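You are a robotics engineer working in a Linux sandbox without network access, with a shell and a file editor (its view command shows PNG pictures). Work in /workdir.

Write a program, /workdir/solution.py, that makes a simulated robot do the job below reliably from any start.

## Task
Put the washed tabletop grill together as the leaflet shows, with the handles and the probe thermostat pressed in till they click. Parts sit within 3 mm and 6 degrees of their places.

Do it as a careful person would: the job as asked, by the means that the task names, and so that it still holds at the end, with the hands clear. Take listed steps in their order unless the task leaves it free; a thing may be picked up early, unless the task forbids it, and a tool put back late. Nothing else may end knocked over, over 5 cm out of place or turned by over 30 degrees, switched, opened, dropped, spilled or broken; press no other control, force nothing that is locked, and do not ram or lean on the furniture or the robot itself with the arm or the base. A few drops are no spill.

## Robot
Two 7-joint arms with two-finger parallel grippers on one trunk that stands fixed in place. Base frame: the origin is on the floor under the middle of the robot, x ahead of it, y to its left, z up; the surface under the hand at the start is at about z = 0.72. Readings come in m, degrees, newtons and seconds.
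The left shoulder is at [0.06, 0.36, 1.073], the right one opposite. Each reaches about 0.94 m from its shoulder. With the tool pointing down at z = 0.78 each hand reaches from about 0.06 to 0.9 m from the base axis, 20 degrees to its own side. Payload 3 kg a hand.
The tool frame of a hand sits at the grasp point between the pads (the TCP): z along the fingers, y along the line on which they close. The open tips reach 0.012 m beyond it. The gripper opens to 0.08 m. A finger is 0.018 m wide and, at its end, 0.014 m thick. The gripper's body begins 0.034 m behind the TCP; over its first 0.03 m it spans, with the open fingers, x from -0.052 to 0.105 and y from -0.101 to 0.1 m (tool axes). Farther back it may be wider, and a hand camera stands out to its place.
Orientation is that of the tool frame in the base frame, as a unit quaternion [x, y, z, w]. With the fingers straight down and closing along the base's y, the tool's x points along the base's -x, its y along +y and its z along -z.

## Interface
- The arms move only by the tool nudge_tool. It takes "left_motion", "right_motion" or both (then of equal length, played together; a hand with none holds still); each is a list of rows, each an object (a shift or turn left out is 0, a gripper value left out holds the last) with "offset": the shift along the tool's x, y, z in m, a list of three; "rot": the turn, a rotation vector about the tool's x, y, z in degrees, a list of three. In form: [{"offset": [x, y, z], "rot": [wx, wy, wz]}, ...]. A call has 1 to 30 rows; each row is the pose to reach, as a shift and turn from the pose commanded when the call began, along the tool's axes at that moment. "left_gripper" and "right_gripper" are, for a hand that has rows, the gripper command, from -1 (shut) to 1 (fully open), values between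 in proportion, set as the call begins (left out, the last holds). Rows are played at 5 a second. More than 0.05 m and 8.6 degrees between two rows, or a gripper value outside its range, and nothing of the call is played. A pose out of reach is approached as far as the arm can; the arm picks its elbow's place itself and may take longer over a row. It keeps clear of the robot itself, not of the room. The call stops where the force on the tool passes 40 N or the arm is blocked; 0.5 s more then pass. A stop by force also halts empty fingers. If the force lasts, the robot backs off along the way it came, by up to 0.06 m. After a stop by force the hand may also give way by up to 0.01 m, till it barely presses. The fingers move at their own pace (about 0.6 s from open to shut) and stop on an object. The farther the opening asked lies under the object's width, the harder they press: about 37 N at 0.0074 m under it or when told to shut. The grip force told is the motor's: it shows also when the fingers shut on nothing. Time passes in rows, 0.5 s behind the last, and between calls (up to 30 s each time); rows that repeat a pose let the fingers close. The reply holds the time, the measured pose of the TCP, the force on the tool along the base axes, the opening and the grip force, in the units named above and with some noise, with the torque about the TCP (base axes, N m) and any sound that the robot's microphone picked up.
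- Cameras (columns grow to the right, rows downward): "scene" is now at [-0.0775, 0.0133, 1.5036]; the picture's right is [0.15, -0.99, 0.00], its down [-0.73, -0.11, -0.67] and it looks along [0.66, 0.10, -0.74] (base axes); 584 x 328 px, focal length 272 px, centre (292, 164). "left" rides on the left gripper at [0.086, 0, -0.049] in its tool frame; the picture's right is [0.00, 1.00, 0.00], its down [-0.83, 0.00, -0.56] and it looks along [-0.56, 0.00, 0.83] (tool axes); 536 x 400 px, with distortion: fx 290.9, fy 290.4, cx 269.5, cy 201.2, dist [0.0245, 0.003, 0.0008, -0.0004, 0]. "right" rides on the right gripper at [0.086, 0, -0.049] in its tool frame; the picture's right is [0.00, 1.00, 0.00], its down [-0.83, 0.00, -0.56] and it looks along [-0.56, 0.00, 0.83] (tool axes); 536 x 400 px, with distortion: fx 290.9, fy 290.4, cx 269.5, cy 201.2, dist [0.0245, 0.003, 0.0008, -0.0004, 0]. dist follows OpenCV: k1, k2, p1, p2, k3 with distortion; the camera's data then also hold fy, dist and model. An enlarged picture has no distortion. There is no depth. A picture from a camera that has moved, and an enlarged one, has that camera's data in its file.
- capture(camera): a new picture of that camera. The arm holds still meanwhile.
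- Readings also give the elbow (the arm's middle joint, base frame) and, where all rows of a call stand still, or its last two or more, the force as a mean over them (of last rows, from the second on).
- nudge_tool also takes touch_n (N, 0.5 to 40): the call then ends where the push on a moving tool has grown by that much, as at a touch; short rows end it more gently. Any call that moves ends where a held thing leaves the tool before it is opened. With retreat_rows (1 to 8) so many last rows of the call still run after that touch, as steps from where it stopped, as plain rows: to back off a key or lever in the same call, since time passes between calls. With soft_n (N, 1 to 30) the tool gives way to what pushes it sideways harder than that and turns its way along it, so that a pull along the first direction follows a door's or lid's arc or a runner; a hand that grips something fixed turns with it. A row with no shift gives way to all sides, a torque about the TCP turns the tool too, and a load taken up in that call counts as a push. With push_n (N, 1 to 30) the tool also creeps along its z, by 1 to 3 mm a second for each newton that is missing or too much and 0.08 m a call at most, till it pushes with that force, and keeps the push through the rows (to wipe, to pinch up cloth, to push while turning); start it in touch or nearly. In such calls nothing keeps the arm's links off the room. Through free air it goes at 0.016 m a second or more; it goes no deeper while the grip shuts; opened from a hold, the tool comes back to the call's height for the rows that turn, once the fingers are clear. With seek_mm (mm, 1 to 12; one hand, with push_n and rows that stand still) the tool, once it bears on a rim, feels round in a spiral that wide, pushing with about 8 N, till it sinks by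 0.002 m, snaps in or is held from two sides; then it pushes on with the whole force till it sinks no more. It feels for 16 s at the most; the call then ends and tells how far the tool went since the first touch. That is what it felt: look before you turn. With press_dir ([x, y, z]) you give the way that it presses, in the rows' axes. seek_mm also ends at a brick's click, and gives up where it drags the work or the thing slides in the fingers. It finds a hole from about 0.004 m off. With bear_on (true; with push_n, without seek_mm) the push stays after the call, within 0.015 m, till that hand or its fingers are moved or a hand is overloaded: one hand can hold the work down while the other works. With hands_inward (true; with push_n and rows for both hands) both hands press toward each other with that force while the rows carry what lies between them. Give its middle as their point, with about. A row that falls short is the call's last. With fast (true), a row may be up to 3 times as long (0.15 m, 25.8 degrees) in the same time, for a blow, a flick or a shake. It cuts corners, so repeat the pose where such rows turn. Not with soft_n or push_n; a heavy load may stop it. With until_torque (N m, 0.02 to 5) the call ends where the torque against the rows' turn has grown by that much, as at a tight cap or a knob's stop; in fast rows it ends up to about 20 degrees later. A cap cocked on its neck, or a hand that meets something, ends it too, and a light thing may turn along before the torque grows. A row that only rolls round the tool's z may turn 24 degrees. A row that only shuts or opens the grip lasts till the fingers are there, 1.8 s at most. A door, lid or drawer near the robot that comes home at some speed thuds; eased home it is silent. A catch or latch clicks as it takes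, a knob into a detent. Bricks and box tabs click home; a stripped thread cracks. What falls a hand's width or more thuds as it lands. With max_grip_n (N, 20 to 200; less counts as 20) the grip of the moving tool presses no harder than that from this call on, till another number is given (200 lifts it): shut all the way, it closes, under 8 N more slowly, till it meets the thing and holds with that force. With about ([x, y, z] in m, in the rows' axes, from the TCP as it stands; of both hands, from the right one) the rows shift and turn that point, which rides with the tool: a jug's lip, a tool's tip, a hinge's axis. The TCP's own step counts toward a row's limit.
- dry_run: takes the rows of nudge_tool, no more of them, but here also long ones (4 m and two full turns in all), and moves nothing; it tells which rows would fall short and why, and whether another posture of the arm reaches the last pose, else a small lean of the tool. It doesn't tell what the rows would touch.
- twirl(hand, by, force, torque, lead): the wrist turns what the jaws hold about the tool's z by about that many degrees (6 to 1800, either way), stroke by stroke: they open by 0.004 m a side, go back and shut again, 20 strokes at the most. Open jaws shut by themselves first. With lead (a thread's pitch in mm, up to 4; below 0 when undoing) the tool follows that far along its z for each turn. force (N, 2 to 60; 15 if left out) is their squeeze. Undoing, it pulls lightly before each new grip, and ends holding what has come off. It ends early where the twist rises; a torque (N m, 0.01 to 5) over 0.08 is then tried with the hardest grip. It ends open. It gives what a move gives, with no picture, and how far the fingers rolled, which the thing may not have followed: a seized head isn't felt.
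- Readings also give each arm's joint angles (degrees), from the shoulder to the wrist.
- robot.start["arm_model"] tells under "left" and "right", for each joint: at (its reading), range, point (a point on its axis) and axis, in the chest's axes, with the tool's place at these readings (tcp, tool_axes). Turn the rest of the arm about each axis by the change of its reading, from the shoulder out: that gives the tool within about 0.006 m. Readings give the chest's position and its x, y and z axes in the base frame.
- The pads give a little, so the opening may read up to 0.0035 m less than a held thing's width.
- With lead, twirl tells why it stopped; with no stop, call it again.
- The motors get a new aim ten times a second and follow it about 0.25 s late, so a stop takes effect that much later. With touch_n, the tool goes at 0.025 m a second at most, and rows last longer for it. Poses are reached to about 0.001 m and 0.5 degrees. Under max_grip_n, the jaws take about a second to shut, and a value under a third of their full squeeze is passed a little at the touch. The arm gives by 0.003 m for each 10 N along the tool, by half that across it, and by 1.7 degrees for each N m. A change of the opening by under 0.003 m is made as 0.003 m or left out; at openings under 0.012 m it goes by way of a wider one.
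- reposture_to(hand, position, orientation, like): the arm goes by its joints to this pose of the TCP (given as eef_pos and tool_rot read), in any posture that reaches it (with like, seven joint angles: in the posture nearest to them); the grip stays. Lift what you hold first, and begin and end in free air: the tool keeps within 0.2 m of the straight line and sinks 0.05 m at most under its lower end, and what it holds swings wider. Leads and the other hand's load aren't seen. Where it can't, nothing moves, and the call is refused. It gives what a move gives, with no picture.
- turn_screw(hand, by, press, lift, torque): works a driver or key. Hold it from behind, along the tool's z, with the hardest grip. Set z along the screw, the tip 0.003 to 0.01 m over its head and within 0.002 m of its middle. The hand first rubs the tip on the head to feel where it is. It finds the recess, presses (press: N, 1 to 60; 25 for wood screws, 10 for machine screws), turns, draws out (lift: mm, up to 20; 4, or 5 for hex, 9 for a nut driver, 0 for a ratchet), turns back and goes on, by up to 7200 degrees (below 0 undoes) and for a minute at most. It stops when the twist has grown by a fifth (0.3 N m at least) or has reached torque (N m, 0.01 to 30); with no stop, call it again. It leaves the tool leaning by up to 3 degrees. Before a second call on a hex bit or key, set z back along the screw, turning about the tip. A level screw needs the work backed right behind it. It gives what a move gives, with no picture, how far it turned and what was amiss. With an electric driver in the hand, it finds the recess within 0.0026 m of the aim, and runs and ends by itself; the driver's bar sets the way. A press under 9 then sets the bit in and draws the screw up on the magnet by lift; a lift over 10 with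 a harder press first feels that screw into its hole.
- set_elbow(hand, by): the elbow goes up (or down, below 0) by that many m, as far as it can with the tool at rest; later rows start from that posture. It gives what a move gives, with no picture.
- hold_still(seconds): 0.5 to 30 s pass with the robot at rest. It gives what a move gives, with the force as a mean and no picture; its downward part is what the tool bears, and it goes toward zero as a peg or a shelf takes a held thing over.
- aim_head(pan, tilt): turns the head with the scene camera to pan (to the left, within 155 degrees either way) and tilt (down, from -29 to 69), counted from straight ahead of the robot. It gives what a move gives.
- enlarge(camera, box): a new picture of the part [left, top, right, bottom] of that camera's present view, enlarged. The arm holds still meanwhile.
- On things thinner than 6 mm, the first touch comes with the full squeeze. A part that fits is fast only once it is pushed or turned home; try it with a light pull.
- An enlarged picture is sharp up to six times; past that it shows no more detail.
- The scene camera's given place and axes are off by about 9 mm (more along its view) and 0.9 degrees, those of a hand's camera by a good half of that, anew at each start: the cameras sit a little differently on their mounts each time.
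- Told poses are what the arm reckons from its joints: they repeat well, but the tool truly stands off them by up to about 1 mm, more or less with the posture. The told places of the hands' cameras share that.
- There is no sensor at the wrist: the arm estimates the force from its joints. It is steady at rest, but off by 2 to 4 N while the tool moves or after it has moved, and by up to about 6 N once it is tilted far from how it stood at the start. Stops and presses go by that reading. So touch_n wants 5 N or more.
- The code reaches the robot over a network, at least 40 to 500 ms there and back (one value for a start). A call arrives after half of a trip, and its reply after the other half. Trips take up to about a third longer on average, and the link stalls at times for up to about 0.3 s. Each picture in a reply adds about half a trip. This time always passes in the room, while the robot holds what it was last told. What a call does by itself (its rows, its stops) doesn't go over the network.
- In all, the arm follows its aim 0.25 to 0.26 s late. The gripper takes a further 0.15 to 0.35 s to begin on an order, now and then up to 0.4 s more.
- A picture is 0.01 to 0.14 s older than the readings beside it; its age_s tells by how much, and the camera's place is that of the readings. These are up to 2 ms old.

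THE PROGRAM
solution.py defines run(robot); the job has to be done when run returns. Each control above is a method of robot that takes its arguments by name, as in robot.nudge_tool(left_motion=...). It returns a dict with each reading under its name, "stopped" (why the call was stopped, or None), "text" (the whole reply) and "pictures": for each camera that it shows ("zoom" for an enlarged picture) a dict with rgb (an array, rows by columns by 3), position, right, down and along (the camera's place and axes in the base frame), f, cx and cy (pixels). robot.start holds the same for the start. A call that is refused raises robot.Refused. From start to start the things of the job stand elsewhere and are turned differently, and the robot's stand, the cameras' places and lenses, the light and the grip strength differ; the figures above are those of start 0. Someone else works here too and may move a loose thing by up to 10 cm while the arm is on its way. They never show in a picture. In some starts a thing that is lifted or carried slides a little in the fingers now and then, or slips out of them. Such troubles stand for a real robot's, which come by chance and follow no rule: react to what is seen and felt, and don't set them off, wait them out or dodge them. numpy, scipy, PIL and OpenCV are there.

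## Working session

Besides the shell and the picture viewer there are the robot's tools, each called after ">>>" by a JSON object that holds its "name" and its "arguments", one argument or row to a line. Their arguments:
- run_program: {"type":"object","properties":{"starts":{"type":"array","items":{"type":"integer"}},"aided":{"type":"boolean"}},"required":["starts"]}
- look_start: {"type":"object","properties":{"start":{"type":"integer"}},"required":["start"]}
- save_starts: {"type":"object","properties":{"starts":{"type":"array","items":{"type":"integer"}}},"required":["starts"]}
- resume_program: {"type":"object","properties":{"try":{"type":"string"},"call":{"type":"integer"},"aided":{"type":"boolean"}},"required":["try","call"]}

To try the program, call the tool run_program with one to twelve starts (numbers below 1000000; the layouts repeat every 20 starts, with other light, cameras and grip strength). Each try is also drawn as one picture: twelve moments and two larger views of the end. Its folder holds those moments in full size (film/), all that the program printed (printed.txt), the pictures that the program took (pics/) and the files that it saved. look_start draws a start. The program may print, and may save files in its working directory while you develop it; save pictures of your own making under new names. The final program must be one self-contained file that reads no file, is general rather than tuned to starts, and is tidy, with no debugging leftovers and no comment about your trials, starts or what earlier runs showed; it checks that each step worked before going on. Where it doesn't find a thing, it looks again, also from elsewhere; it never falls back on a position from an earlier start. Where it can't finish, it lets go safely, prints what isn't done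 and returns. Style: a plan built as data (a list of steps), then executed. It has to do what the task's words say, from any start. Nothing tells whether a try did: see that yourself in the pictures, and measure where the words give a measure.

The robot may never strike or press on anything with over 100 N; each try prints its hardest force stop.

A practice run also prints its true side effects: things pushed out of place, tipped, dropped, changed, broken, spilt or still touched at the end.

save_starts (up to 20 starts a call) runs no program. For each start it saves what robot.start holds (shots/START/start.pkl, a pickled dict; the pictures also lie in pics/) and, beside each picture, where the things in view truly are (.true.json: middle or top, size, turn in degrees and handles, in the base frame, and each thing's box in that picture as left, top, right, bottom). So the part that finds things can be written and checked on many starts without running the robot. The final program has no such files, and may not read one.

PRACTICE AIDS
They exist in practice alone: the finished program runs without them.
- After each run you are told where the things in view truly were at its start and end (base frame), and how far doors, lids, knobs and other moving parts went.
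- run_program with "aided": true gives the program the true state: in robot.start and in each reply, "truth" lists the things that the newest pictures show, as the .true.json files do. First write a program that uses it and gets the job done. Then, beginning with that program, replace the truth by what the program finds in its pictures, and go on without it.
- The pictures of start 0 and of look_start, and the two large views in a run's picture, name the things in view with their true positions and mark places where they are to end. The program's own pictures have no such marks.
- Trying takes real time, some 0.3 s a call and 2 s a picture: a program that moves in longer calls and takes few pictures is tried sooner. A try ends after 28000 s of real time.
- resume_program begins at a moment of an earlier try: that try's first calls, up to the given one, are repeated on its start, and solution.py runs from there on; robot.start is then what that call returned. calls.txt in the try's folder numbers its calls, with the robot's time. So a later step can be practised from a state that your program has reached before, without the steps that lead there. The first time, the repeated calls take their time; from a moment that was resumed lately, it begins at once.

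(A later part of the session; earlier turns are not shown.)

>>> {"name": "run_program", "arguments": {
  "starts": [20,21,22,23,24,25,26,27,28,29]
}}

```text
start 20: the program ran to its end; ended at 61 s after 35 calls; force stops 0; side effects: none; picture: runs/009_start20/film.png
truly, at the start (base frame, m): grill housing middle [0.615, 0.265, 0.751], turned -90.0 degrees; cooking plate middle [0.516, 0.624, 0.739], turned -91.0 degrees; heat reflector middle [0.695, 0.62, 0.735], turned -91.0 degrees; insulator middle [0.482, 0.105, 0.733], turned -153.0 degrees; insulator middle [0.6, 0.007, 0.739], turned -90.0 degrees; insulator middle [0.6, -0.036, 0.739], turned -90.0 degrees; insulator middle [0.6, -0.079, 0.739], turned -90.0 degrees; heating element middle [0.736, -0.036, 0.737], turned -90.0 degrees; grease chute middle [0.6, -0.128, 0.739], turned -90.0 degrees; grease cup middle [0.504, -0.075, 0.739], turned -90.0 degrees; bun warmer middle [0.685, -0.242, 0.733], turned 174.0 degrees; long splash guard middle [0.802, 0.269, 0.759], turned -96.0 degrees; sloped splash guard middle [0.777, 0.272, 0.759], turned -96.0 degrees; sloped splash guard middle [0.752, 0.274, 0.759], turned -96.0 degrees; carrying handle middle [0.655, 0.018, 0.751], turned 0.0 degrees; carrying handle middle [0.655, -0.092, 0.751], turned 0.0 degrees
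truly, at the end (base frame, m): grill housing middle [0.615, 0.265, 0.751], turned -90.0 degrees; cooking plate middle [0.516, 0.624, 0.739], turned -91.0 degrees; heat reflector middle [0.695, 0.62, 0.735], turned -91.0 degrees; insulator middle [0.482, 0.105, 0.733], turned -153.0 degrees; insulator middle [0.6, 0.007, 0.739], turned -90.0 degrees; insulator middle [0.6, -0.036, 0.739], turned -90.0 degrees; insulator middle [0.6, -0.079, 0.739], turned -90.0 degrees; heating element middle [0.736, -0.036, 0.737], turned -90.0 degrees; grease chute middle [0.6, -0.128, 0.739], turned -90.0 degrees; grease cup middle [0.504, -0.075, 0.739], turned -90.0 degrees; bun warmer middle [0.685, -0.242, 0.733], turned 174.0 degrees; long splash guard middle [0.802, 0.269, 0.759], turned -96.0 degrees; sloped splash guard middle [0.777, 0.272, 0.759], turned -96.0 degrees; sloped splash guard middle [0.752, 0.274, 0.759], turned -96.0 degrees; carrying handle middle [0.655, 0.018, 0.751], turned 0.0 degrees; carrying handle middle [0.655, -0.092, 0.751], turned 0.0 degrees
right t 2.4 err [ 0.   0.2 -0.3] 0.00 q [  1.9 -28.7 -16.  154.4  -9.4  53.7  -6.6] F [ 0.6 -1.1 -1.1] 
left t 4.3 err [-0.8  0.5  0. ] 0.00 q [ -7.4 -26.6 -11.2 153.2  -6.2  53.1 -13.7] F [ 1.2 -1.7  0. ] 
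scene [np.float64(0.91), np.float64(0.76), np.float64(0.31), np.float64(0.3), np.float64(0.48), np.float64(0.46)]
skip 0
skip 50
right t 9.3 err [-0.04  0.03  0.38] 0.35 q [39.4 43.6 10.7 68.2 -8.  69.3 -9.8] F [-1.8 -0.8  0.4] 
skip -120
skip -180
H [614.23 256.11 724.07] [ 0.04 -0.02 -0.44] mount [ 0.01 -0.58  2.43] [ 0.63 -0.03 -0.02] 0.996668620404954 0.8568111455108359
right t 12.4 err [ 0.06 -0.3  -0.58] 0.37 q [33.1 27.5  3.1 91.   7.1 72.3 33.1] F [1.6 0.  0.8] 
right t 14.8 err [1.05 0.09 0.22] 0.25 q [ 18.8   8.8  -4.9 118.    4.   66.3  11.6] F [ 1.  -0.1  0.8] 
right t 18.4 err [-0.45  0.29  0.62] 0.22 q [ 29.5  27.7   7.2  91.1 -15.1  70.1 -47.4] F [ 1.5 -0.1  0.3] 
right t 23.9 err [ 0.57 -0.34 -1.08] 0.40 q [ 24.    9.5  -9.4 119.6  18.9  54.2  73. ] F [0.4 0.9 0.5] 
right t 26.9 err [ 0.6 -0.5 -0.6] 0.26 q [ 11.5 -30.2 -25.7 154.  -15.2  54.7  -2. ] F [ 0.1  1.  -0.6] 
   elbow -> [  3.6 -28.7 -17.8 154.2 -10.2  53.7  -5.9] err [ 0.9 -0.2 -0.6] 27.9
left t 30.5 err [ 0.58 -0.92 -0.04] 0.21 q [  7.3  16.4   2.7 106.6   2.6  75.9   9.2] F [0.3 0.3 1.5] 
left t 33.4 err [-0.52  0.28 -0.01] 0.39 q [ 13.3   4.8   1.5 127.4   5.   49.6  61.3] F [ 0.7 -0.8  1.7] 
left t 37.7 err [-0.03  0.04 -0.17] 0.21 q [  4.    1.9  -1.4 132.6  -0.2  45.5 -57.1] F [ 0.1 -1.1  0.3] 
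left t 41.0 err [0.3  0.86 0.13] 0.26 q [  -0.3   15.2    2.6  114.3   -1.4   50.6 -117. ] F [ 0.3 -0.7  0.6] 
left t 44.1 err [ 0.19 -0.28  0.63] 0.33 q [  -2.2   13.6   11.8  117.9   -6.3   40.  -166.2] F [-0.2 -0.4  1. ] 
H [614.85 264.47 718.89] [ 0.08 -0.   -0.22] mount [-1.95  0.65  3.04] [ 0.19 -0.06  0.15] 0.9961324172300151 0.8005354752342704
left t 51.1 err [-0.31  0.34 -0.2 ] 0.29 q [-12.   17.  -17.3 105.5  -1.9  70.8 -28.1] F [ 2.3 -0.1  0.8] 
left t 54.5 err [ 0.7  -0.15 -0.  ] 0.12 q [ -19.7   18.7   -9.8  105.8  -12.8   52.  -101.3] F [ 0.4 -1.   0.1] 
left t 58.1 err [-0.57 -1.04 -0.44] 0.20 q [12.8 34.2 -5.7 94.7  4.7 55.1  5.4] F [ 1.1 -0.3  1.1] 
left t 61.1 err [-0.57  1.18  0.46] 0.17 q [  4.8  36.2   0.5  91.1  -3.9  55.5 -42.4] F [ 1.1 -1.8  1.2]

start 21: the program ran to its end; ended at 78 s after 42 calls; force stops 0; side effects: none; picture: runs/009_start21/film.png
truly, at the start (base frame, m): grill housing middle [0.615, 0.165, 0.751], turned -90.0 degrees; cooking plate middle [0.528, 0.498, 0.739], turned -85.0 degrees; heat reflector middle [0.706, 0.515, 0.735], turned -85.0 degrees; insulator middle [0.634, -0.043, 0.739], turned 171.0 degrees; insulator middle [0.614, -0.094, 0.739], turned -85.0 degrees; insulator middle [0.628, -0.151, 0.739], turned -52.0 degrees; insulator middle [0.621, -0.179, 0.739], turned -85.0 degrees; heating element middle [0.753, -0.125, 0.737], turned -85.0 degrees; grease chute middle [0.625, -0.228, 0.739], turned -85.0 degrees; grease cup middle [0.547, -0.171, 0.739], turned -172.0 degrees; bun warmer middle [0.645, -0.281, 0.736], turned 5.0 degrees; long splash guard middle [0.792, 0.138, 0.759], turned -91.0 degrees; sloped splash guard middle [0.767, 0.139, 0.759], turned -91.0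 degrees; sloped splash guard middle [0.742, 0.139, 0.759], turned -91.0 degrees; carrying handle middle [0.668, -0.078, 0.751], turned 5.0 degrees; carrying handle middle [0.677, -0.188, 0.751], turned 5.0 degrees
truly, at the end (base frame, m): grill housing middle [0.615, 0.165, 0.751], turned -90.0 degrees; cooking plate middle [0.528, 0.498, 0.739], turned -85.0 degrees; heat reflector middle [0.706, 0.515, 0.735], turned -85.0 degrees; insulator middle [0.634, -0.043, 0.739], turned 171.0 degrees; insulator middle [0.614, -0.094, 0.739], turned -85.0 degrees; insulator middle [0.628, -0.151, 0.739], turned -52.0 degrees; insulator middle [0.621, -0.179, 0.739], turned -85.0 degrees; heating element middle [0.753, -0.125, 0.737], turned -85.0 degrees; grease chute middle [0.625, -0.228, 0.739], turned -85.0 degrees; grease cup middle [0.547, -0.171, 0.739], turned -172.0 degrees; bun warmer middle [0.645, -0.281, 0.736], turned 5.0 degrees; long splash guard middle [0.792, 0.138, 0.759], turned -91.0 degrees; sloped splash guard middle [0.767, 0.139, 0.759], turned -91.0 degrees; sloped splash guard middle [0.742, 0.139, 0.759], turned -91.0 degrees; carrying handle middle [0.668, -0.078, 0.751], turned 5.0 degrees; carrying handle middle [0.677, -0.188, 0.751], turned 5.0 degrees
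ft t 5.0 err [-0.6  0.4  0.1] 0.00 q [ -6.5 -26.7 -12.1 153.2  -6.7  53.2 -13.3] F [-0.9 -0.7 -0.3] 
scene [np.float64(0.85), np.float64(0.76), np.float64(0.46), np.float64(0.43), np.float64(0.32), np.float64(0.32)]
skip 0
right t 10.1 err [-0.09 -0.29  0.42] 0.14 q [ 38.6  51.7  16.5  56.7  -9.1  72.4 101.7] F [-0.4  0.2 -1.5] 
right t 14.5 err [-0.46  0.53  0.29] 0.30 q [ 12.4  33.3  35.   93.3 -21.5  60.2  -6.2] F [ 0.2  0.5 -1.3] 
   elbow -> [ 19.5  31.   26.   93.7 -15.4  58.9  -9.5] err [-0.56  0.33 -0.21] 15.6
right t 18.8 err [-0.1  -0.83 -0.31] 0.08 q [ 17.   48.3  31.7  67.3 -24.9  70.9 -72. ] F [-0.2  0.5 -1.9] 
right t 22.0 err [0.38 0.26 0.24] 0.43 q [  25.9   58.5   34.9   49.7  -37.2   73.5 -125.6] F [ 0.5 -1.2 -0.4] 
H [614.84 164.36 722.03] [-0.01 -0.06  0.34] mount [ 3.19 -1.89  2.36] [ 0.66  0.41 -0.11] 0.9955527065079136 0.9218487394957983
right t 29.1 err [-0.19 -0.24  0.2 ] 0.25 q [ 15.   20.1  15.1 103.2   1.4  69.2  29.7] F [-1.2  1.8 -0.8] 
right t 31.5 err [ 0.77 -0.24  0.44] 0.16 q [ -0.4   7.7   4.8 119.6   0.2  66.2   4.8] F [-1.   0.2 -2.9] 
right t 35.2 err [-1.25  1.37 -1.1 ] 0.27 q [  9.3  21.3  21.3 103.3 -21.5  65.  -49.7] F [ 1.3 -0.5 -0.8] 
right t 40.7 err [ 0.8  -0.92  0.94] 0.27 q [  2.2   7.6   3.2 121.6  15.   55.7  66.8] F [-0.1  1.  -0.8] 
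right t 43.8 err [-0.7  0.1 -1. ] 0.49 q [ -4.7 -28.3  -9.6 154.8  -5.2  52.9 -10. ] F [-0.3  0.8  0.3] 
left t 46.6 err [ 0.43 -0.37 -0.48] 0.18 q [ 12.6  20.7   6.  100.7   4.   77.   17.1] F [ 0.3  0.5 -0.9] 
left t 49.6 err [0.07 0.61 0.35] 0.25 q [ 21.4   9.2   3.8 121.5   4.5  50.4  72. ] F [ 0.4 -0.3 -0.2] 
left t 54.0 err [ 0.02 -0.27 -0.12] 0.12 q [  9.8   4.2   4.8 129.4  -0.5  46.6 -45.2] F [ 0.1 -0.6 -0.1] 
left t 57.2 err [-0.43 -0.21 -0.02] 0.38 q [   3.9   15.9    8.1  113.1   -3.3   51.5 -106.2] F [-0.9 -0.7 -0.4] 
left t 60.4 err [0.34 0.36 0.64] 0.32 q [   1.7   17.    16.8  113.1  -11.2   42.4 -155.1] F [-0.8 -1.4 -0.8] 
H [615.41 165.   719.81] [ 0.   -0.06 -0.08] mount [ 0.54  8.81 -0.8 ] [-0.17  0.12 -0.26] 0.9958932077979632 0.8810810810810811
left t 67.7 err [-0.23 -0.11 -0.13] 0.25 q [ -9.1   9.4 -10.2 116.   -3.1  68.5 -18.1] F [ 0.  -0.6 -1.1] 
left t 71.2 err [-0.2  -0.08 -0.33] 0.51 q [-14.4  11.9  -6.7 115.8 -16.7  51.  -91.1] F [-0.6  0.  -0.3] 
left t 74.9 err [1.66 0.32 0.44] 0.37 q [16.9 38.2 -0.9 88.2  2.2 57.7 14.9] F [-0.8 -1.3  0.6] 
left t 78.0 err [ 0.03 -0.43  0.14] 0.43 q [  9.6  39.1   4.9  87.   -7.2  57.6 -32.8] F [-1.2 -0.4  0. ]

start 22: the program ran to its end; ended at 68 s after 34 calls; force stops 0; side effects: none; picture: runs/009_start22/film.png
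truly, at the start (base frame, m): grill housing middle [0.665, 0.265, 0.751], turned -90.0 degrees; cooking plate middle [0.589, 0.616, 0.739], turned -84.0 degrees; heat reflector middle [0.767, 0.634, 0.735], turned -84.0 degrees; insulator middle [0.65, 0.05, 0.739], turned -90.0 degrees; insulator middle [0.65, 0.007, 0.739], turned -90.0 degrees; insulator middle [0.594, 0.088, 0.728], turned 3.0 degrees; insulator middle [0.65, -0.079, 0.739], turned -90.0 degrees; heating element middle [0.813, -0.054, 0.737], turned 74.0 degrees; grease chute middle [0.65, -0.128, 0.739], turned -90.0 degrees; grease cup middle [0.554, -0.075, 0.739], turned -90.0 degrees; bun warmer middle [0.68, -0.228, 0.733], turned 173.0 degrees; long splash guard middle [0.855, 0.24, 0.759], turned -96.0 degrees; sloped splash guard middle [0.83, 0.243, 0.759], turned -96.0 degrees; sloped splash guard middle [0.805, 0.245, 0.759], turned -96.0 degrees; carrying handle middle [0.705, 0.018, 0.751], turned 0.0 degrees; carrying handle middle [0.705, -0.092, 0.751], turned 0.0 degrees
truly, at the end (base frame, m): grill housing middle [0.665, 0.265, 0.751], turned -90.0 degrees; cooking plate middle [0.589, 0.616, 0.739], turned -84.0 degrees; heat reflector middle [0.767, 0.634, 0.735], turned -84.0 degrees; insulator middle [0.65, 0.05, 0.739], turned -90.0 degrees; insulator middle [0.65, 0.007, 0.739], turned -90.0 degrees; insulator middle [0.594, 0.088, 0.728], turned 3.0 degrees; insulator middle [0.65, -0.079, 0.739], turned -90.0 degrees; heating element middle [0.813, -0.054, 0.737], turned 74.0 degrees; grease chute middle [0.65, -0.128, 0.739], turned -90.0 degrees; grease cup middle [0.554, -0.075, 0.739], turned -90.0 degrees; bun warmer middle [0.68, -0.228, 0.733], turned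 173.0 degrees; long splash guard middle [0.855, 0.24, 0.759], turned -96.0 degrees; sloped splash guard middle [0.83, 0.243, 0.759], turned -96.0 degrees; sloped splash guard middle [0.805, 0.245, 0.759], turned -96.0 degrees; carrying handle middle [0.705, 0.018, 0.751], turned 0.0 degrees; carrying handle middle [0.705, -0.092, 0.751], turned 0.0 degrees
right t 2.7 err [-0.6  0.1  0. ] 0.11 q [ -4.  -28.2 -10.1 154.6  -5.9  53.4  -9.3] F [-0.3 -1.   0.1] 
left t 5.0 err [-1.2  0.3 -0.3] 0.11 q [ -6.5 -26.7 -12.  153.2  -6.7  53.1 -13.4] F [ 0.9 -0.3  0.2] 
scene [np.float64(0.85), np.float64(0.7), np.float64(0.47), np.float64(0.41), np.float64(0.34), np.float64(0.32)]
skip 0
skip 50
right t 10.5 err [ 0.53  0.5  -0.9 ] 0.30 q [ 36.3  54.1  15.6  52.2 -13.2  75.5 -11.1] F [-0.8  0.5  0.6] 
skip -120
skip -180
H [664.44 258.68 717.99] [ 0.   -0.04 -0.27] mount [-0.15  0.51 -0.94] [0.17 0.3  0.22] 0.9957140350040048 0.9391447368421053
right t 14.2 err [-0.61 -0.6   0.14] 0.28 q [27.2 37.1  8.7 77.   2.5 77.9 34. ] F [0.7 0.1 0. ] 
right t 17.0 err [ 1.2  -0.5  -1.16] 0.28 q [ 11.   17.8   2.2 106.9   2.4  69.   12.1] F [ 0.6  0.7 -0.8] 
right t 21.0 err [-1.49  1.21  0.14] 0.36 q [ 22.5  37.6  15.2  77.8 -21.7  75.  -47.8] F [ 1.  -0.3  0.8] 
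right t 26.9 err [ 0.6  -0.02 -0.46] 0.24 q [ 16.4  18.   -2.8 108.8  18.1  56.4  72.9] F [-0.4  0.9 -0.1] 
right t 30.4 err [-0.7 -0.4 -0.6] 0.11 q [  3.8 -29.  -18.  154.4 -10.7  53.9  -5.6] F [0.1 0.8 0.4] 
left t 33.2 err [ 1.99 -0.35  0.59] 0.18 q [ 8.1 25.6  0.8 93.5  2.7 79.9  8.1] F [ 0.3 -0.2  0.9] 
left t 36.6 err [ 0.05  0.76 -0.49] 0.18 q [ 16.   13.2  -3.3 115.9   5.9  52.9  59.1] F [1.4 0.2 0.2] 
left t 41.3 err [-0.98 -0.16  0.81] 0.20 q [  0.6   9.3   1.  122.6  -0.4  48.1 -58. ] F [ 1.3 -0.3 -0.7] 
left t 44.8 err [ 0.66 -0.51 -0.99] 0.41 q [  -4.9   24.8    8.2  100.    -4.3   55.8 -114.9] F [ 0.1 -0.6  0.7] 
left t 48.4 err [-0.12  0.16 -0.3 ] 0.38 q [  -7.9   22.2   18.7  106.3  -12.5   43.8 -162.7] F [0.8 0.1 0.1] 
H [664.74 265.05 721.6 ] [ 0.04 -0.07 -0.16] mount [-5.9  -1.4  -3.97] [ 0.47 -0.24 -0.32] 0.9951435370833381 0.9327086882453152
left t 56.0 err [-0.16  0.35 -0.55] 0.37 q [-11.2  26.1 -17.3  92.8   0.7  74.3 -28.4] F [1.4 0.1 1. ] 
left t 59.7 err [ 0.21  0.11 -0.25] 0.19 q [ -19.7   26.4   -7.6   94.6  -11.6   55.4 -100.3] F [ 0.8 -0.1 -0.3] 
left t 63.8 err [ 0.41  0.08 -0.95] 0.38 q [10.6 45.1 -5.  76.   4.3 63.1  4.9] F [ 0.   1.1 -0.7] 
left t 67.3 err [0.08 0.14 0.65] 0.35 q [  4.1  47.5   1.6  71.7  -4.9  63.4 -42.6] F [ 0.4 -0.2  2. ]

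start 23: the program ran to its end; ended at 83 s after 44 calls; force stops 0; side effects: none; picture: runs/009_start23/film.png
truly, at the start (base frame, m): grill housing middle [0.615, 0.115, 0.751], turned -90.0 degrees; cooking plate middle [0.519, 0.454, 0.739], turned -84.0 degrees; heat reflector middle [0.705, 0.498, 0.735], turned 84.0 degrees; insulator middle [0.695, -0.191, 0.739], turned -42.0 degrees; insulator middle [0.553, -0.222, 0.739], turned -91.0 degrees; insulator middle [0.614, -0.104, 0.739], turned 158.0 degrees; insulator middle [0.6, -0.229, 0.739], turned -90.0 degrees; heating element middle [0.791, -0.18, 0.734], turned -96.0 degrees; grease chute middle [0.6, -0.278, 0.739], turned -90.0 degrees; grease cup middle [0.481, -0.237, 0.739], turned -5.0 degrees; bun warmer middle [0.587, -0.401, 0.733], turned -19.0 degrees; long splash guard middle [0.807, 0.081, 0.759], turned -94.0 degrees; sloped splash guard middle [0.782, 0.083, 0.759], turned -94.0 degrees; sloped splash guard middle [0.757, 0.084, 0.759], turned -94.0 degrees; carrying handle middle [0.655, -0.132, 0.751], turned 0.0 degrees; carrying handle middle [0.655, -0.242, 0.751], turned 0.0 degrees
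truly, at the end (base frame, m): grill housing middle [0.615, 0.115, 0.751], turned -90.0 degrees; cooking plate middle [0.519, 0.454, 0.739], turned -84.0 degrees; heat reflector middle [0.705, 0.498, 0.735], turned 84.0 degrees; insulator middle [0.695, -0.191, 0.739], turned -42.0 degrees; insulator middle [0.553, -0.222, 0.739], turned -91.0 degrees; insulator middle [0.614, -0.104, 0.739], turned 158.0 degrees; insulator middle [0.6, -0.229, 0.739], turned -90.0 degrees; heating element middle [0.791, -0.18, 0.734], turned -96.0 degrees; grease chute middle [0.6, -0.278, 0.739], turned -90.0 degrees; grease cup middle [0.481, -0.237, 0.739], turned -5.0 degrees; bun warmer middle [0.587, -0.401, 0.733], turned -19.0 degrees; long splash guard middle [0.807, 0.081, 0.759], turned -94.0 degrees; sloped splash guard middle [0.782, 0.083, 0.759], turned -94.0 degrees; sloped splash guard middle [0.757, 0.084, 0.759], turned -94.0 degrees; carrying handle middle [0.655, -0.132, 0.751], turned 0.0 degrees; carrying handle middle [0.655, -0.242, 0.751], turned 0.0 degrees
153.  -10.7  53.7 -10. ] F [ 0.5 -1.1  0.9] 
scene [np.float64(0.76), np.float64(0.68), np.float64(0.49), np.float64(0.4), np.float64(0.34), np.float64(0.25)]
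right t 9.9 err [ 0.08  0.27 -0.24] 0.23 q [29.1 50.6 17.7 54.7 -1.  90.7 42.3] F [-0.7 -0.1  0.2] 
right t 13.0 err [0.51 0.66 0.47] 0.24 q [39.6 39.5  7.7 75.4 -0.7 65.  96.1] F [-1.1 -0.5  0.5] 
right t 17.5 err [ 0.09 -0.6  -0.68] 0.24 q [ 17.9  26.6  23.2  99.7 -12.2  56.5 -14.5] F [ 0.6 -0.4  1.1] 
right t 20.8 err [-0.4  -0.18  0.02] 0.23 q [ 11.8  39.4  30.   81.7 -20.7  64.3 -75. ] F [-0.2  0.1  0.7] 
   elbow -> [ 17.1  37.7  22.7  82.  -15.4  63.2 -77.6] err [-0.6  -0.08  0.12] 21.9
right t 25.2 err [ 0.6   0.24 -0.19] 0.27 q [  19.7   45.2   29.1   71.6  -29.7   62.9 -127.4] F [ 0.9 -0.8  1.6] 
H [615.68 115.36 721.25] [-0.02 -0.11 -0.11] mount [-0.95  3.57  3.95] [ 0.5  -0.31  0.2 ] 0.9963281626939774 0.851380042462845
right t 32.6 err [ 0.02 -0.27  0.02] 0.21 q [ 18.   15.4   7.6 109.4   4.2  67.9  23.1] F [-0.2 -0.3  0.5] 
right t 35.2 err [ 0.62 -0.07 -0.89] 0.35 q [  3.1   6.3  -3.5 121.9   0.4  65.6  -1.4] F [-0.5  0.3 -0.2] 
right t 39.0 err [1.06 0.1  0.22] 0.23 q [ 13.5  16.2  10.9 109.8 -17.5  61.6 -56.8] F [ 0.6 -0.2  0.6] 
right t 44.6 err [-0.14 -0.42  0.11] 0.32 q [  6.2   6.9  -5.4 122.8  16.7  55.7  60.4] F [-0.8  0.5  0.8] 
right t 47.8 err [-0.1 -0.1  0.3] 0.16 q [  2.4 -28.9 -16.5 154.4  -9.8  53.8  -6.2] F [0.8 0.4 1. ] 
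left t 51.0 err [-0.76 -0.68 -0.69] 0.17 q [21.3 23.4  0.9 96.9  7.  77.6 19.5] F [0.8 1.  0.2] 
left t 54.1 err [-0.04  0.24  0.33] 0.34 q [ 31.8  15.   -2.9 113.4   6.3  52.9  75.1] F [0.3 1.5 0.5] 
left t 58.6 err [-0.05 -0.16 -0.18] 0.29 q [ 16.3   7.7   1.9 124.8  -0.9  47.8 -41.1] F [-0.1 -1.   0.9] 
left t 61.9 err [-0.33 -0.48  0.22] 0.38 q [  13.1   19.1    4.2  108.5   -1.6   52.4 -102.1] F [-1.2  2.7  0.4] 
left t 65.3 err [ 0.27  0.28 -0.16] 0.26 q [  11.    19.    13.1  110.1  -11.8   43.4 -148.8] F [0.1 1.6 0.3] 
H [615.06 115.45 719.78] [ 0.13 -0.18 -0.08] mount [ 0.36 -3.94 -9.21] [-0.19  0.53  0.08] 0.9948415039277656 0.8515625
left t 72.4 err [-0.08  0.08  1.01] 0.34 q [ -0.4   9.7 -13.9 116.2  -1.1  68.5 -14.2] F [-0.4 -0.1  0.3] 
left t 76.0 err [ 0.1  -0.05 -0.29] 0.10 q [ -4.8   9.8 -10.2 119.2 -16.5  51.5 -84.7] F [-0.2 -0.7  0.3] 
left t 79.8 err [ 0.65 -0.59 -0.41] 0.17 q [22.9 44.1 -4.6 78.5  6.  61.7 16.4] F [0.7 0.6 0.7] 
left t 83.0 err [0.2  0.77 0.49] 0.17 q [ 16.4  44.3   1.9  78.1  -3.9  61.7 -30.5] F [-0.3 -0.3  1.4]

start 24: the program ran to its end; ended at 81 s after 46 calls; force stops 0; side effects: none; picture: runs/009_start24/film.png
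truly, at the start (base frame, m): grill housing middle [0.565, 0.115, 0.751], turned -90.0 degrees; cooking plate middle [0.495, 0.505, 0.739], turned -108.0 degrees; heat reflector middle [0.665, 0.449, 0.735], turned -108.0 degrees; insulator middle [0.545, -0.112, 0.739], turned -87.0 degrees; insulator middle [0.643, -0.066, 0.728], turned -10.0 degrees; insulator middle [0.55, -0.197, 0.739], turned -87.0 degrees; insulator middle [0.552, -0.24, 0.739], turned -87.0 degrees; heating element middle [0.685, -0.189, 0.737], turned -87.0 degrees; grease chute middle [0.555, -0.289, 0.739], turned -87.0 degrees; grease cup middle [0.433, -0.249, 0.739], turned 15.0 degrees; bun warmer middle [0.573, -0.342, 0.736], turned 3.0 degrees; long splash guard middle [0.766, 0.077, 0.759], turned -91.0 degrees; sloped splash guard middle [0.741, 0.078, 0.759], turned -91.0 degrees; sloped splash guard middle [0.716, 0.078, 0.759], turned -91.0 degrees; carrying handle middle [0.602, -0.14, 0.751], turned 3.0 degrees; carrying handle middle [0.608, -0.25, 0.751], turned 3.0 degrees
truly, at the end (base frame, m): grill housing middle [0.565, 0.115, 0.751], turned -90.0 degrees; cooking plate middle [0.495, 0.505, 0.739], turned -108.0 degrees; heat reflector middle [0.665, 0.449, 0.735], turned -108.0 degrees; insulator middle [0.545, -0.112, 0.739], turned -87.0 degrees; insulator middle [0.643, -0.066, 0.728], turned -10.0 degrees; insulator middle [0.55, -0.197, 0.739], turned -87.0 degrees; insulator middle [0.552, -0.24, 0.739], turned -87.0 degrees; heating element middle [0.685, -0.189, 0.737], turned -87.0 degrees; grease chute middle [0.555, -0.289, 0.739], turned -87.0 degrees; grease cup middle [0.433, -0.249, 0.739], turned 15.0 degrees; bun warmer middle [0.573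, -0.342, 0.736], turned 3.0 degrees; long splash guard middle [0.766, 0.077, 0.759], turned -91.0 degrees; sloped splash guard middle [0.741, 0.078, 0.759], turned -91.0 degrees; sloped splash guard middle [0.716, 0.078, 0.759], turned -91.0 degrees; carrying handle middle [0.602, -0.14, 0.751], turned 3.0 degrees; carrying handle middle [0.608, -0.25, 0.751], turned 3.0 degrees
-0.62] 0.25 q [27.4 44.1 21.  70.3 -1.  81.7 44.9] F [ 0.5 -0.1  0.3] 
right t 12.0 err [-0.13 -0.49  0.38] 0.11 q [39.5 32.7 11.1 87.2 -2.1 60.  99.8] F [-0.2  0.8  0.6] 
right t 16.3 err [0.95 0.45 0.5 ] 0.39 q [ 17.7  20.8  25.4 108.4 -11.3  53.4 -11.6] F [0.1 1.8 0.3] 
right t 19.5 err [-0.31  0.3  -0.9 ] 0.32 q [  8.7  32.5  34.1  94.4 -20.4  59.4 -71.1] F [-0.9  0.8  0.7] 
   elbow -> [ 16.5  30.   24.5  94.8 -14.   58.1 -74.7] err [-0.51  0.4  -0.4 ] 20.6
right t 23.8 err [ 0.77 -0.62  0.07] 0.31 q [  17.1   36.3   31.4   87.1  -28.7   57.1 -122.8] F [-0.7 -0.6  0. ] 
   elbow -> [  25.3   33.9   20.6   87.7  -20.9   55.1 -126.7] err [ 0.77 -0.82  0.27] 24.9
H [564.41 114.48 719.11] [-0.01 -0.01  0.27] mount [-6.72  4.07 -6.17] [ 0.09 -0.04 -0.06] 0.9960663616772107 0.7250351617440225
right t 31.8 err [ 0.9  -0.38 -0.73] 0.18 q [ 26.9  10.1   0.7 118.9   7.3  63.6  23.6] F [-0.4  0.6  0.5] 
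right t 34.4 err [-0.42 -0.78  1.  ] 0.40 q [ 11.8   0.  -11.7 131.7   0.   62.2  -0.2] F [0.6 0.8 1.3] 
right t 38.0 err [ 0.96  0.66 -1.13] 0.49 q [ 23.3   9.3   3.  121.2 -15.9  57.3 -54. ] F [0.5 0.1 0. ] 
right t 43.5 err [ 0.35 -0.85  0.2 ] 0.30 q [ 11.7   1.8 -10.9 131.4  17.5  52.9  59.6] F [0.5 1.9 0.4] 
right t 46.5 err [-0.2 -0.3 -0.2] 0.47 q [  9.7 -30.  -23.8 154.2 -14.3  54.5  -3.1] F [ 0.3  0.8 -0.8] 
   elbow -> [ -1.6 -28.2 -12.5 154.4  -7.2  53.5  -8.6] err [ 0.3  0.1 -0.1] 47.6
left t 50.4 err [ 0.05  0.24 -0.54] 0.32 q [ 15.1  15.5   9.6 109.3   5.6  72.7  22.5] F [ 1.  -0.7  0.6] 
left t 53.3 err [0.03 0.88 0.2 ] 0.43 q [ 23.3   6.6   8.6 125.4   4.5  48.9  78.6] F [1.2 0.7 1. ] 
left t 57.7 err [-0.57 -0.39  0.46] 0.24 q [ 15.   -1.3   6.  136.5   0.2  45.  -38.8] F [ 1.  -0.7  1. ] 
left t 60.8 err [ 0.   -0.04 -0.64] 0.46 q [  10.6   10.9    6.8  120.6   -1.9   48.6 -101.8] F [-0.1  1.3  0.7] 
left t 64.0 err [ 0.71 -0.8   0.12] 0.33 q [  10.2   13.1   14.3  118.5  -10.5   40.9 -148.2] F [ 0.8 -0.3 -0.3] 
H [564.85 114.89 718.9 ] [ 0.05  0.04 -0.06] mount [-0.55  4.09  6.47] [ 0.3  -0.18  0.21] 0.9958025223323331 0.8390342052313883
left t 70.9 err [-0.24  0.1   0.02] 0.18 q [ -8.2  -1.7  -7.3 128.9  -4.2  66.2 -12.9] F [0.3 1.6 0. ] 
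left t 74.4 err [ 0.25  0.08 -0.58] 0.12 q [ -9.3   1.4  -8.6 128.3 -17.7  49.8 -86.2] F [-0.7  0.4 -1.3] 
left t 78.0 err [-0.61 -0.65 -0.41] 0.12 q [19.3 31.5  2.6 98.8 -0.1 53.3 21.8] F [ 0.5 -1.5  1. ] 
left t 81.0 err [ 0.07 -0.17 -0.21] 0.28 q [ 11.1  32.4   8.2  97.6  -7.7  53.7 -26.9] F [0.6 0.4 0.8]

start 25: the program ran to its end; ended at 80 s after 43 calls; force stops 0; side effects: none; picture: runs/009_start25/film.png
truly, at the start (base frame, m): grill housing middle [0.515, 0.065, 0.751], turned -90.0 degrees; cooking plate middle [0.435, 0.406, 0.739], turned -86.0 degrees; heat reflector middle [0.649, 0.468, 0.735], turned -86.0 degrees; insulator middle [0.483, -0.137, 0.739], turned 88.0 degrees; insulator middle [0.512, -0.194, 0.739], turned -172.0 degrees; insulator middle [0.5, -0.236, 0.739], turned -90.0 degrees; insulator middle [0.5, -0.279, 0.739], turned -90.0 degrees; heating element middle [0.68, -0.376, 0.734], turned 92.0 degrees; grease chute middle [0.513, -0.323, 0.739], turned 85.0 degrees; grease cup middle [0.406, -0.282, 0.739], turned -130.0 degrees; bun warmer middle [0.47, -0.439, 0.733], turned 18.0 degrees; long splash guard middle [0.698, 0.068, 0.759], turned -89.0 degrees; sloped splash guard middle [0.673, 0.067, 0.759], turned -89.0 degrees; sloped splash guard middle [0.648, 0.067, 0.759], turned -89.0 degrees; carrying handle middle [0.555, -0.182, 0.751], turned 0.0 degrees; carrying handle middle [0.555, -0.292, 0.751], turned 0.0 degrees
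truly, at the end (base frame, m): grill housing middle [0.515, 0.065, 0.751], turned -90.0 degrees; cooking plate middle [0.435, 0.406, 0.739], turned -86.0 degrees; heat reflector middle [0.649, 0.468, 0.735], turned -86.0 degrees; insulator middle [0.483, -0.137, 0.739], turned 88.0 degrees; insulator middle [0.512, -0.194, 0.739], turned -172.0 degrees; insulator middle [0.5, -0.236, 0.739], turned -90.0 degrees; insulator middle [0.5, -0.279, 0.739], turned -90.0 degrees; heating element middle [0.68, -0.376, 0.734], turned 92.0 degrees; grease chute middle [0.513, -0.323, 0.739], turned 85.0 degrees; grease cup middle [0.406, -0.282, 0.739], turned -130.0 degrees; bun warmer middle [0.47, -0.439, 0.733], turned 18.0 degrees; long splash guard middle [0.698, 0.068, 0.759], turned -89.0 degrees; sloped splash guard middle [0.673, 0.067, 0.759], turned -89.0 degrees; sloped splash guard middle [0.648, 0.067, 0.759], turned -89.0 degrees; carrying handle middle [0.555, -0.182, 0.751], turned 0.0 degrees; carrying handle middle [0.555, -0.292, 0.751], turned 0.0 degrees
] 
left t 4.6 err [-0.3  0.  -0.4] 0.00 q [ -2.7 -26.9 -15.8 153.1  -8.8  53.3 -11.5] F [-0.8 -0.5  2.7] 
scene [np.float64(0.88), np.float64(0.7), np.float64(0.39), np.float64(0.41), np.float64(0.43), np.float64(0.51)]
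right t 9.2 err [-0.36  0.11 -0.85] 0.24 q [24.2 27.1 21.5 94.8  3.8 73.7 42.9] F [ 0.9  0.4 -1. ] 
right t 12.2 err [0.17 0.34 0.89] 0.23 q [ 36.1  19.   14.  108.6  -0.4  52.1  99.7] F [ 1.8 -1.   1.6] 
right t 16.6 err [-0.37 -0.15 -0.57] 0.37 q [ 19.5   7.8  22.4 125.4  -4.2  47.9 -15.2] F [-0.3 -0.7  1.5] 
right t 19.9 err [0.18 0.41 0.93] 0.36 q [ 11.7  16.9  25.  113.7  -9.8  51.1 -78.2] F [-0.1 -1.   2. ] 
right t 23.2 err [-0.03  0.02 -0.35] 0.43 q [  11.8   24.1   31.5  105.4  -24.1   48.9 -124.6] F [ 0.3 -1.6  1.7] 
H [515.56  65.77 720.2 ] [ 0.03 -0.1   0.23] mount [-2.5   7.42  6.58] [-0.2   0.23  0.01] 0.9940355693307136 0.8690563277249451
right t 30.2 err [ 0.52 -0.05 -0.09] 0.39 q [  8.6  -2.8  16.5 133.3   7.5  62.5  20.6] F [0.6 0.7 1. ] 
right t 32.7 err [-1.23 -0.25  0.75] 0.27 q [ -6.1  -9.6  -0.6 140.8  -2.4  63.4  -5.2] F [ 0.4  0.3 -0.3] 
right t 36.5 err [ 0.86  0.18 -0.89] 0.31 q [ 10.4  -2.   11.9 134.1 -16.2  54.3 -57.1] F [-0.9 -0.9  1.4] 
right t 42.0 err [ 0.39 -0.47  0.75] 0.09 q [ -5.8  -8.    1.2 140.6  16.1  55.   55.4] F [0.9 0.7 0.9] 
right t 45.1 err [0.4 0.3 0. ] 0.28 q [ -5.5 -27.8  -8.6 154.4  -4.9  53.4 -10.3] F [1.3 1.2 0.6] 
left t 48.1 err [ 0.27 -0.63 -0.02] 0.25 q [ 21.2  12.4   9.7 113.5   8.2  71.1  27.3] F [-1.5 -0.5 -0.7] 
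left t 51.1 err [-0.33  0.91  0.31] 0.30 q [ 28.9   4.3  10.  128.7   4.7  47.   85.5] F [-1.4  0.  -1.1] 
left t 55.5 err [ 0.62 -0.63  0.4 ] 0.14 q [ 23.8  -5.3   5.1 141.1   0.7  44.5 -31.7] F [-0.5 -0.4 -1.2] 
left t 58.8 err [-0.18  0.43 -0.2 ] 0.27 q [ 20.7   6.3   3.  126.7  -1.   47.  -95.5] F [-0.3 -0.6  0. ] 
left t 62.0 err [-0.23 -0.11  0.43] 0.39 q [  21.1    9.5    9.6  123.2   -9.7   39.7 -142.9] F [-0.9  0.3  0.7] 
H [514.95  65.73 719.58] [ 0.04 -0.1   0.04] mount [-4.12  6.6   6.45] [ 0.67 -0.04  0.19] 0.9959266834478275 0.8053691275167785
left t 69.3 err [0.42 0.39 0.48] 0.39 q [ -0.6 -12.1 -10.7 140.2  -5.3  65.1  -8.4] F [-1.2 -0.8  0.3] 
left t 72.6 err [ 0.63 -0.86  0.08] 0.59 q [  2.3  -8.4 -16.  138.9 -21.3  50.5 -79.8] F [-0.8  0.2 -0.2] 
left t 76.3 err [ 1.71 -0.42  2.25] 0.25 q [ 24.1  27.1   3.2 105.8   0.3  50.1  27.2] F [-2.1  1.2 -1.2] 
left t 79.5 err [-0.25  1.35 -0.75] 0.26 q [ 15.8  27.8   8.3 105.4  -6.7  50.5 -22.2] F [0.1 0.9 1.5]

start 26: the program ran to its end; ended at 84 s after 43 calls; force stops 0; side effects: none; picture: runs/009_start26/film.png
truly, at the start (base frame, m): grill housing middle [0.565, 0.215, 0.751], turned -90.0 degrees; cooking plate middle [0.458, 0.583, 0.739], turned -93.0 degrees; heat reflector middle [0.636, 0.575, 0.735], turned -93.0 degrees; insulator middle [0.55, 0.0, 0.739], turned -90.0 degrees; insulator middle [0.55, -0.043, 0.739], turned -90.0 degrees; insulator middle [0.55, -0.129, 0.739], turned -90.0 degrees; heating element middle [0.686, -0.085, 0.737], turned -90.0 degrees; grease chute middle [0.55, -0.178, 0.739], turned -90.0 degrees; grease cup middle [0.433, -0.124, 0.739], turned 115.0 degrees; bun warmer middle [0.574, -0.316, 0.73], turned -5.0 degrees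; long splash guard middle [0.765, 0.229, 0.759], turned -91.0 degrees; sloped splash guard middle [0.74, 0.229, 0.759], turned -91.0 degrees; sloped splash guard middle [0.715, 0.23, 0.759], turned -91.0 degrees; carrying handle middle [0.605, -0.032, 0.751], turned 0.0 degrees; carrying handle middle [0.605, -0.142, 0.751], turned 0.0 degrees; probe thermostat middle [0.458, -0.02, 0.743], turned -90.0 degrees
truly, at the end (base frame, m): grill housing middle [0.565, 0.215, 0.751], turned -90.0 degrees; cooking plate middle [0.458, 0.583, 0.739], turned -93.0 degrees; heat reflector middle [0.636, 0.575, 0.735], turned -93.0 degrees; insulator middle [0.55, 0.0, 0.739], turned -90.0 degrees; insulator middle [0.55, -0.043, 0.739], turned -90.0 degrees; insulator middle [0.55, -0.129, 0.739], turned -90.0 degrees; heating element middle [0.686, -0.085, 0.737], turned -90.0 degrees; grease chute middle [0.55, -0.178, 0.739], turned -90.0 degrees; grease cup middle [0.433, -0.124, 0.739], turned 115.0 degrees; bun warmer middle [0.574, -0.316, 0.73], turned -5.0 degrees; long splash guard middle [0.765, 0.229, 0.759], turned -91.0 degrees; sloped splash guard middle [0.74, 0.229, 0.759], turned -91.0 degrees; sloped splash guard middle [0.715, 0.23, 0.759], turned -91.0 degrees; carrying handle middle [0.605, -0.032, 0.751], turned 0.0 degrees; carrying handle middle [0.605, -0.142, 0.751], turned 0.0 degrees; probe thermostat middle [0.458, -0.02, 0.743], turned -90.0 degrees
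 53.1 -13.5] F [-0.3  1.6 -0.8] 
scene [np.float64(0.9), np.float64(0.76), np.float64(0.48), np.float64(0.5), np.float64(0.59), np.float64(0.54)]
skip 0
right t 10.8 err [ 0.63  0.46 -1.34] 0.33 q [ 41.9  49.8  20.9  61.6 -12.7  69.8 109.6] F [-0.3  0.4 -1.1] 
right t 15.4 err [-0.93 -0.79 -0.03] 0.50 q [ 14.5  35.   40.1  93.1 -24.7  61.1   2. ] F [-0.5  1.6 -1. ] 
   elbow -> [35.8 29.2 13.6 93.8 -7.4 58.  -7.9] err [-0.73 -0.49 -0.53] 17.0
right t 20.4 err [-0.12 -0.4  -0.23] 0.32 q [ 28.1  43.7  21.3  71.4 -15.9  68.  -70.2] F [-1.2 -0.1 -0.5] 
right t 23.9 err [0.3  0.61 0.29] 0.36 q [  34.4   55.2   25.9   52.4  -29.9   71.3 -122.2] F [-0.1  1.  -0.5] 
H [565.05 214.19 717.88] [-0.07 -0.07  0.48] mount [ 5.13 -0.04 -0.03] [ 0.11 -0.17 -0.72] 0.9953170124987576 0.8830616583982991
right t 31.1 err [ 0.96 -0.43 -0.57] 0.24 q [ 28.2  17.2   7.  108.2   6.8  66.1  32.3] F [ 0.1  0.5 -0.7] 
right t 33.9 err [-0.75 -0.04 -0.67] 0.21 q [ 13.5   1.3  -3.6 129.3   3.3  63.1   8.6] F [ 0.5  1.1 -0.6] 
right t 37.8 err [0.12 0.75 0.83] 0.57 q [ 24.3  19.   10.8 106.  -15.7  65.  -46.8] F [ 0.3  1.2 -0.6] 
right t 43.6 err [-0.61 -0.39  0.23] 0.34 q [ 15.6   0.9  -3.8 132.1  18.4  49.8  70.2] F [ 0.1  0.4 -0.8] 
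right t 47.1 err [ 1.8 -0.4  1. ] 0.32 q [  7.6 -29.3 -21.6 153.9 -13.   54.4  -3.9] F [-0.5  1.8 -0.5] 
   elbow -> [ -6.4 -27.7  -7.5 154.2  -4.5  53.3 -10.4] err [1.8 0.4 0.8] 48.4
left t 51.0 err [ 1.15  0.3  -0.19] 0.23 q [  9.5  10.6   5.4 116.    4.3  72.3  13.2] F [-0.4  1.4 -0.6] 
left t 54.3 err [0.44 0.04 0.55] 0.08 q [ 15.    0.    6.9 133.8   5.5  47.7  68.1] F [ 0.3  1.7 -1.3] 
left t 58.9 err [-0.18  0.03 -0.07] 0.08 q [ 10.9  -5.1  -2.1 141.1  -0.6  44.  -50.8] F [-0.4  1.2 -0.4] 
left t 62.4 err [-0.64  0.14 -0.27] 0.36 q [   9.2    8.3   -1.6  124.1   -0.4   47.4 -112.4] F [-2.1  2.1 -1.8] 
left t 65.8 err [0.64 0.12 0.46] 0.38 q [   9.4    7.7    5.9  125.9   -4.7   37.5 -161.2] F [-1.   1.9 -1. ] 
H [565.6  214.31 718.62] [-0.02 -0.1   0.08] mount [-3.86  5.38 -4.06] [0.54 0.07 0.09] 0.9971158451230556 0.6869446343130554
left t 73.1 err [ 0.29  0.04 -0.35] 0.49 q [ -9.4   5.7 -16.8 121.8  -5.1  65.4 -24. ] F [-0.3  1.1 -1. ] 
left t 76.6 err [0.32 0.09 0.75] 0.19 q [-13.7   8.5 -13.9 121.4 -15.2  47.1 -97.2] F [-0.5  1.1 -1.6] 
left t 80.5 err [-0.44  0.   -0.15] 0.30 q [ 15.8  28.2  -3.3 106.    3.3  49.1  10.7] F [-1.1  1.6 -1.8] 
left t 83.8 err [0.71 0.19 0.05] 0.21 q [  7.9  30.2   2.1 102.5  -4.3  50.4 -37.4] F [-0.5  2.  -1. ]

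start 27: the program ran to its end; ended at 95 s after 45 calls; force stops 0; side effects: none; picture: runs/009_start27/film.png
truly, at the start (base frame, m): grill housing middle [0.565, 0.165, 0.751], turned -90.0 degrees; cooking plate middle [0.493, 0.541, 0.739], turned -92.0 degrees; heat reflector middle [0.66, 0.564, 0.735], turned -93.0 degrees; insulator middle [0.569, -0.038, 0.739], turned 21.0 degrees; insulator middle [0.538, -0.18, 0.739], turned 22.0 degrees; insulator middle [0.55, -0.136, 0.739], turned -90.0 degrees; insulator middle [0.533, -0.041, 0.739], turned 37.0 degrees; heating element middle [0.686, -0.136, 0.737], turned -90.0 degrees; grease chute middle [0.432, 0.006, 0.733], turned 68.0 degrees; grease cup middle [0.454, -0.175, 0.739], turned -90.0 degrees; bun warmer middle [0.565, -0.282, 0.736], turned 0.0 degrees; long splash guard middle [0.764, 0.161, 0.759], turned -93.0 degrees; sloped splash guard middle [0.739, 0.163, 0.759], turned -93.0 degrees; sloped splash guard middle [0.714, 0.164, 0.759], turned -93.0 degrees; carrying handle middle [0.605, -0.082, 0.751], turned 0.0 degrees; carrying handle middle [0.605, -0.192, 0.751], turned 0.0 degrees
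truly, at the end (base frame, m): grill housing middle [0.565, 0.165, 0.751], turned -90.0 degrees; cooking plate middle [0.493, 0.541, 0.739], turned -92.0 degrees; heat reflector middle [0.66, 0.564, 0.735], turned -93.0 degrees; insulator middle [0.569, -0.038, 0.739], turned 21.0 degrees; insulator middle [0.538, -0.18, 0.739], turned 22.0 degrees; insulator middle [0.55, -0.136, 0.739], turned -90.0 degrees; insulator middle [0.533, -0.041, 0.739], turned 37.0 degrees; heating element middle [0.686, -0.136, 0.737], turned -90.0 degrees; grease chute middle [0.432, 0.006, 0.733], turned 68.0 degrees; grease cup middle [0.454, -0.175, 0.739], turned -90.0 degrees; bun warmer middle [0.565, -0.282, 0.736], turned 0.0 degrees; long splash guard middle [0.764, 0.161, 0.759], turned -93.0 degrees; sloped splash guard middle [0.739, 0.163, 0.759], turned -93.0 degrees; sloped splash guard middle [0.714, 0.164, 0.759], turned -93.0 degrees; carrying handle middle [0.605, -0.082, 0.751], turned 0.0 degrees; carrying handle middle [0.605, -0.192, 0.751], turned 0.0 degrees
, np.float64(0.48), np.float64(0.37), np.float64(0.37)]
right t 11.0 err [-0.59  0.77 -0.82] 0.19 q [32.9 50.4 17.  56.   0.4 88.5 45.4] F [-1.5  1.   2. ] 
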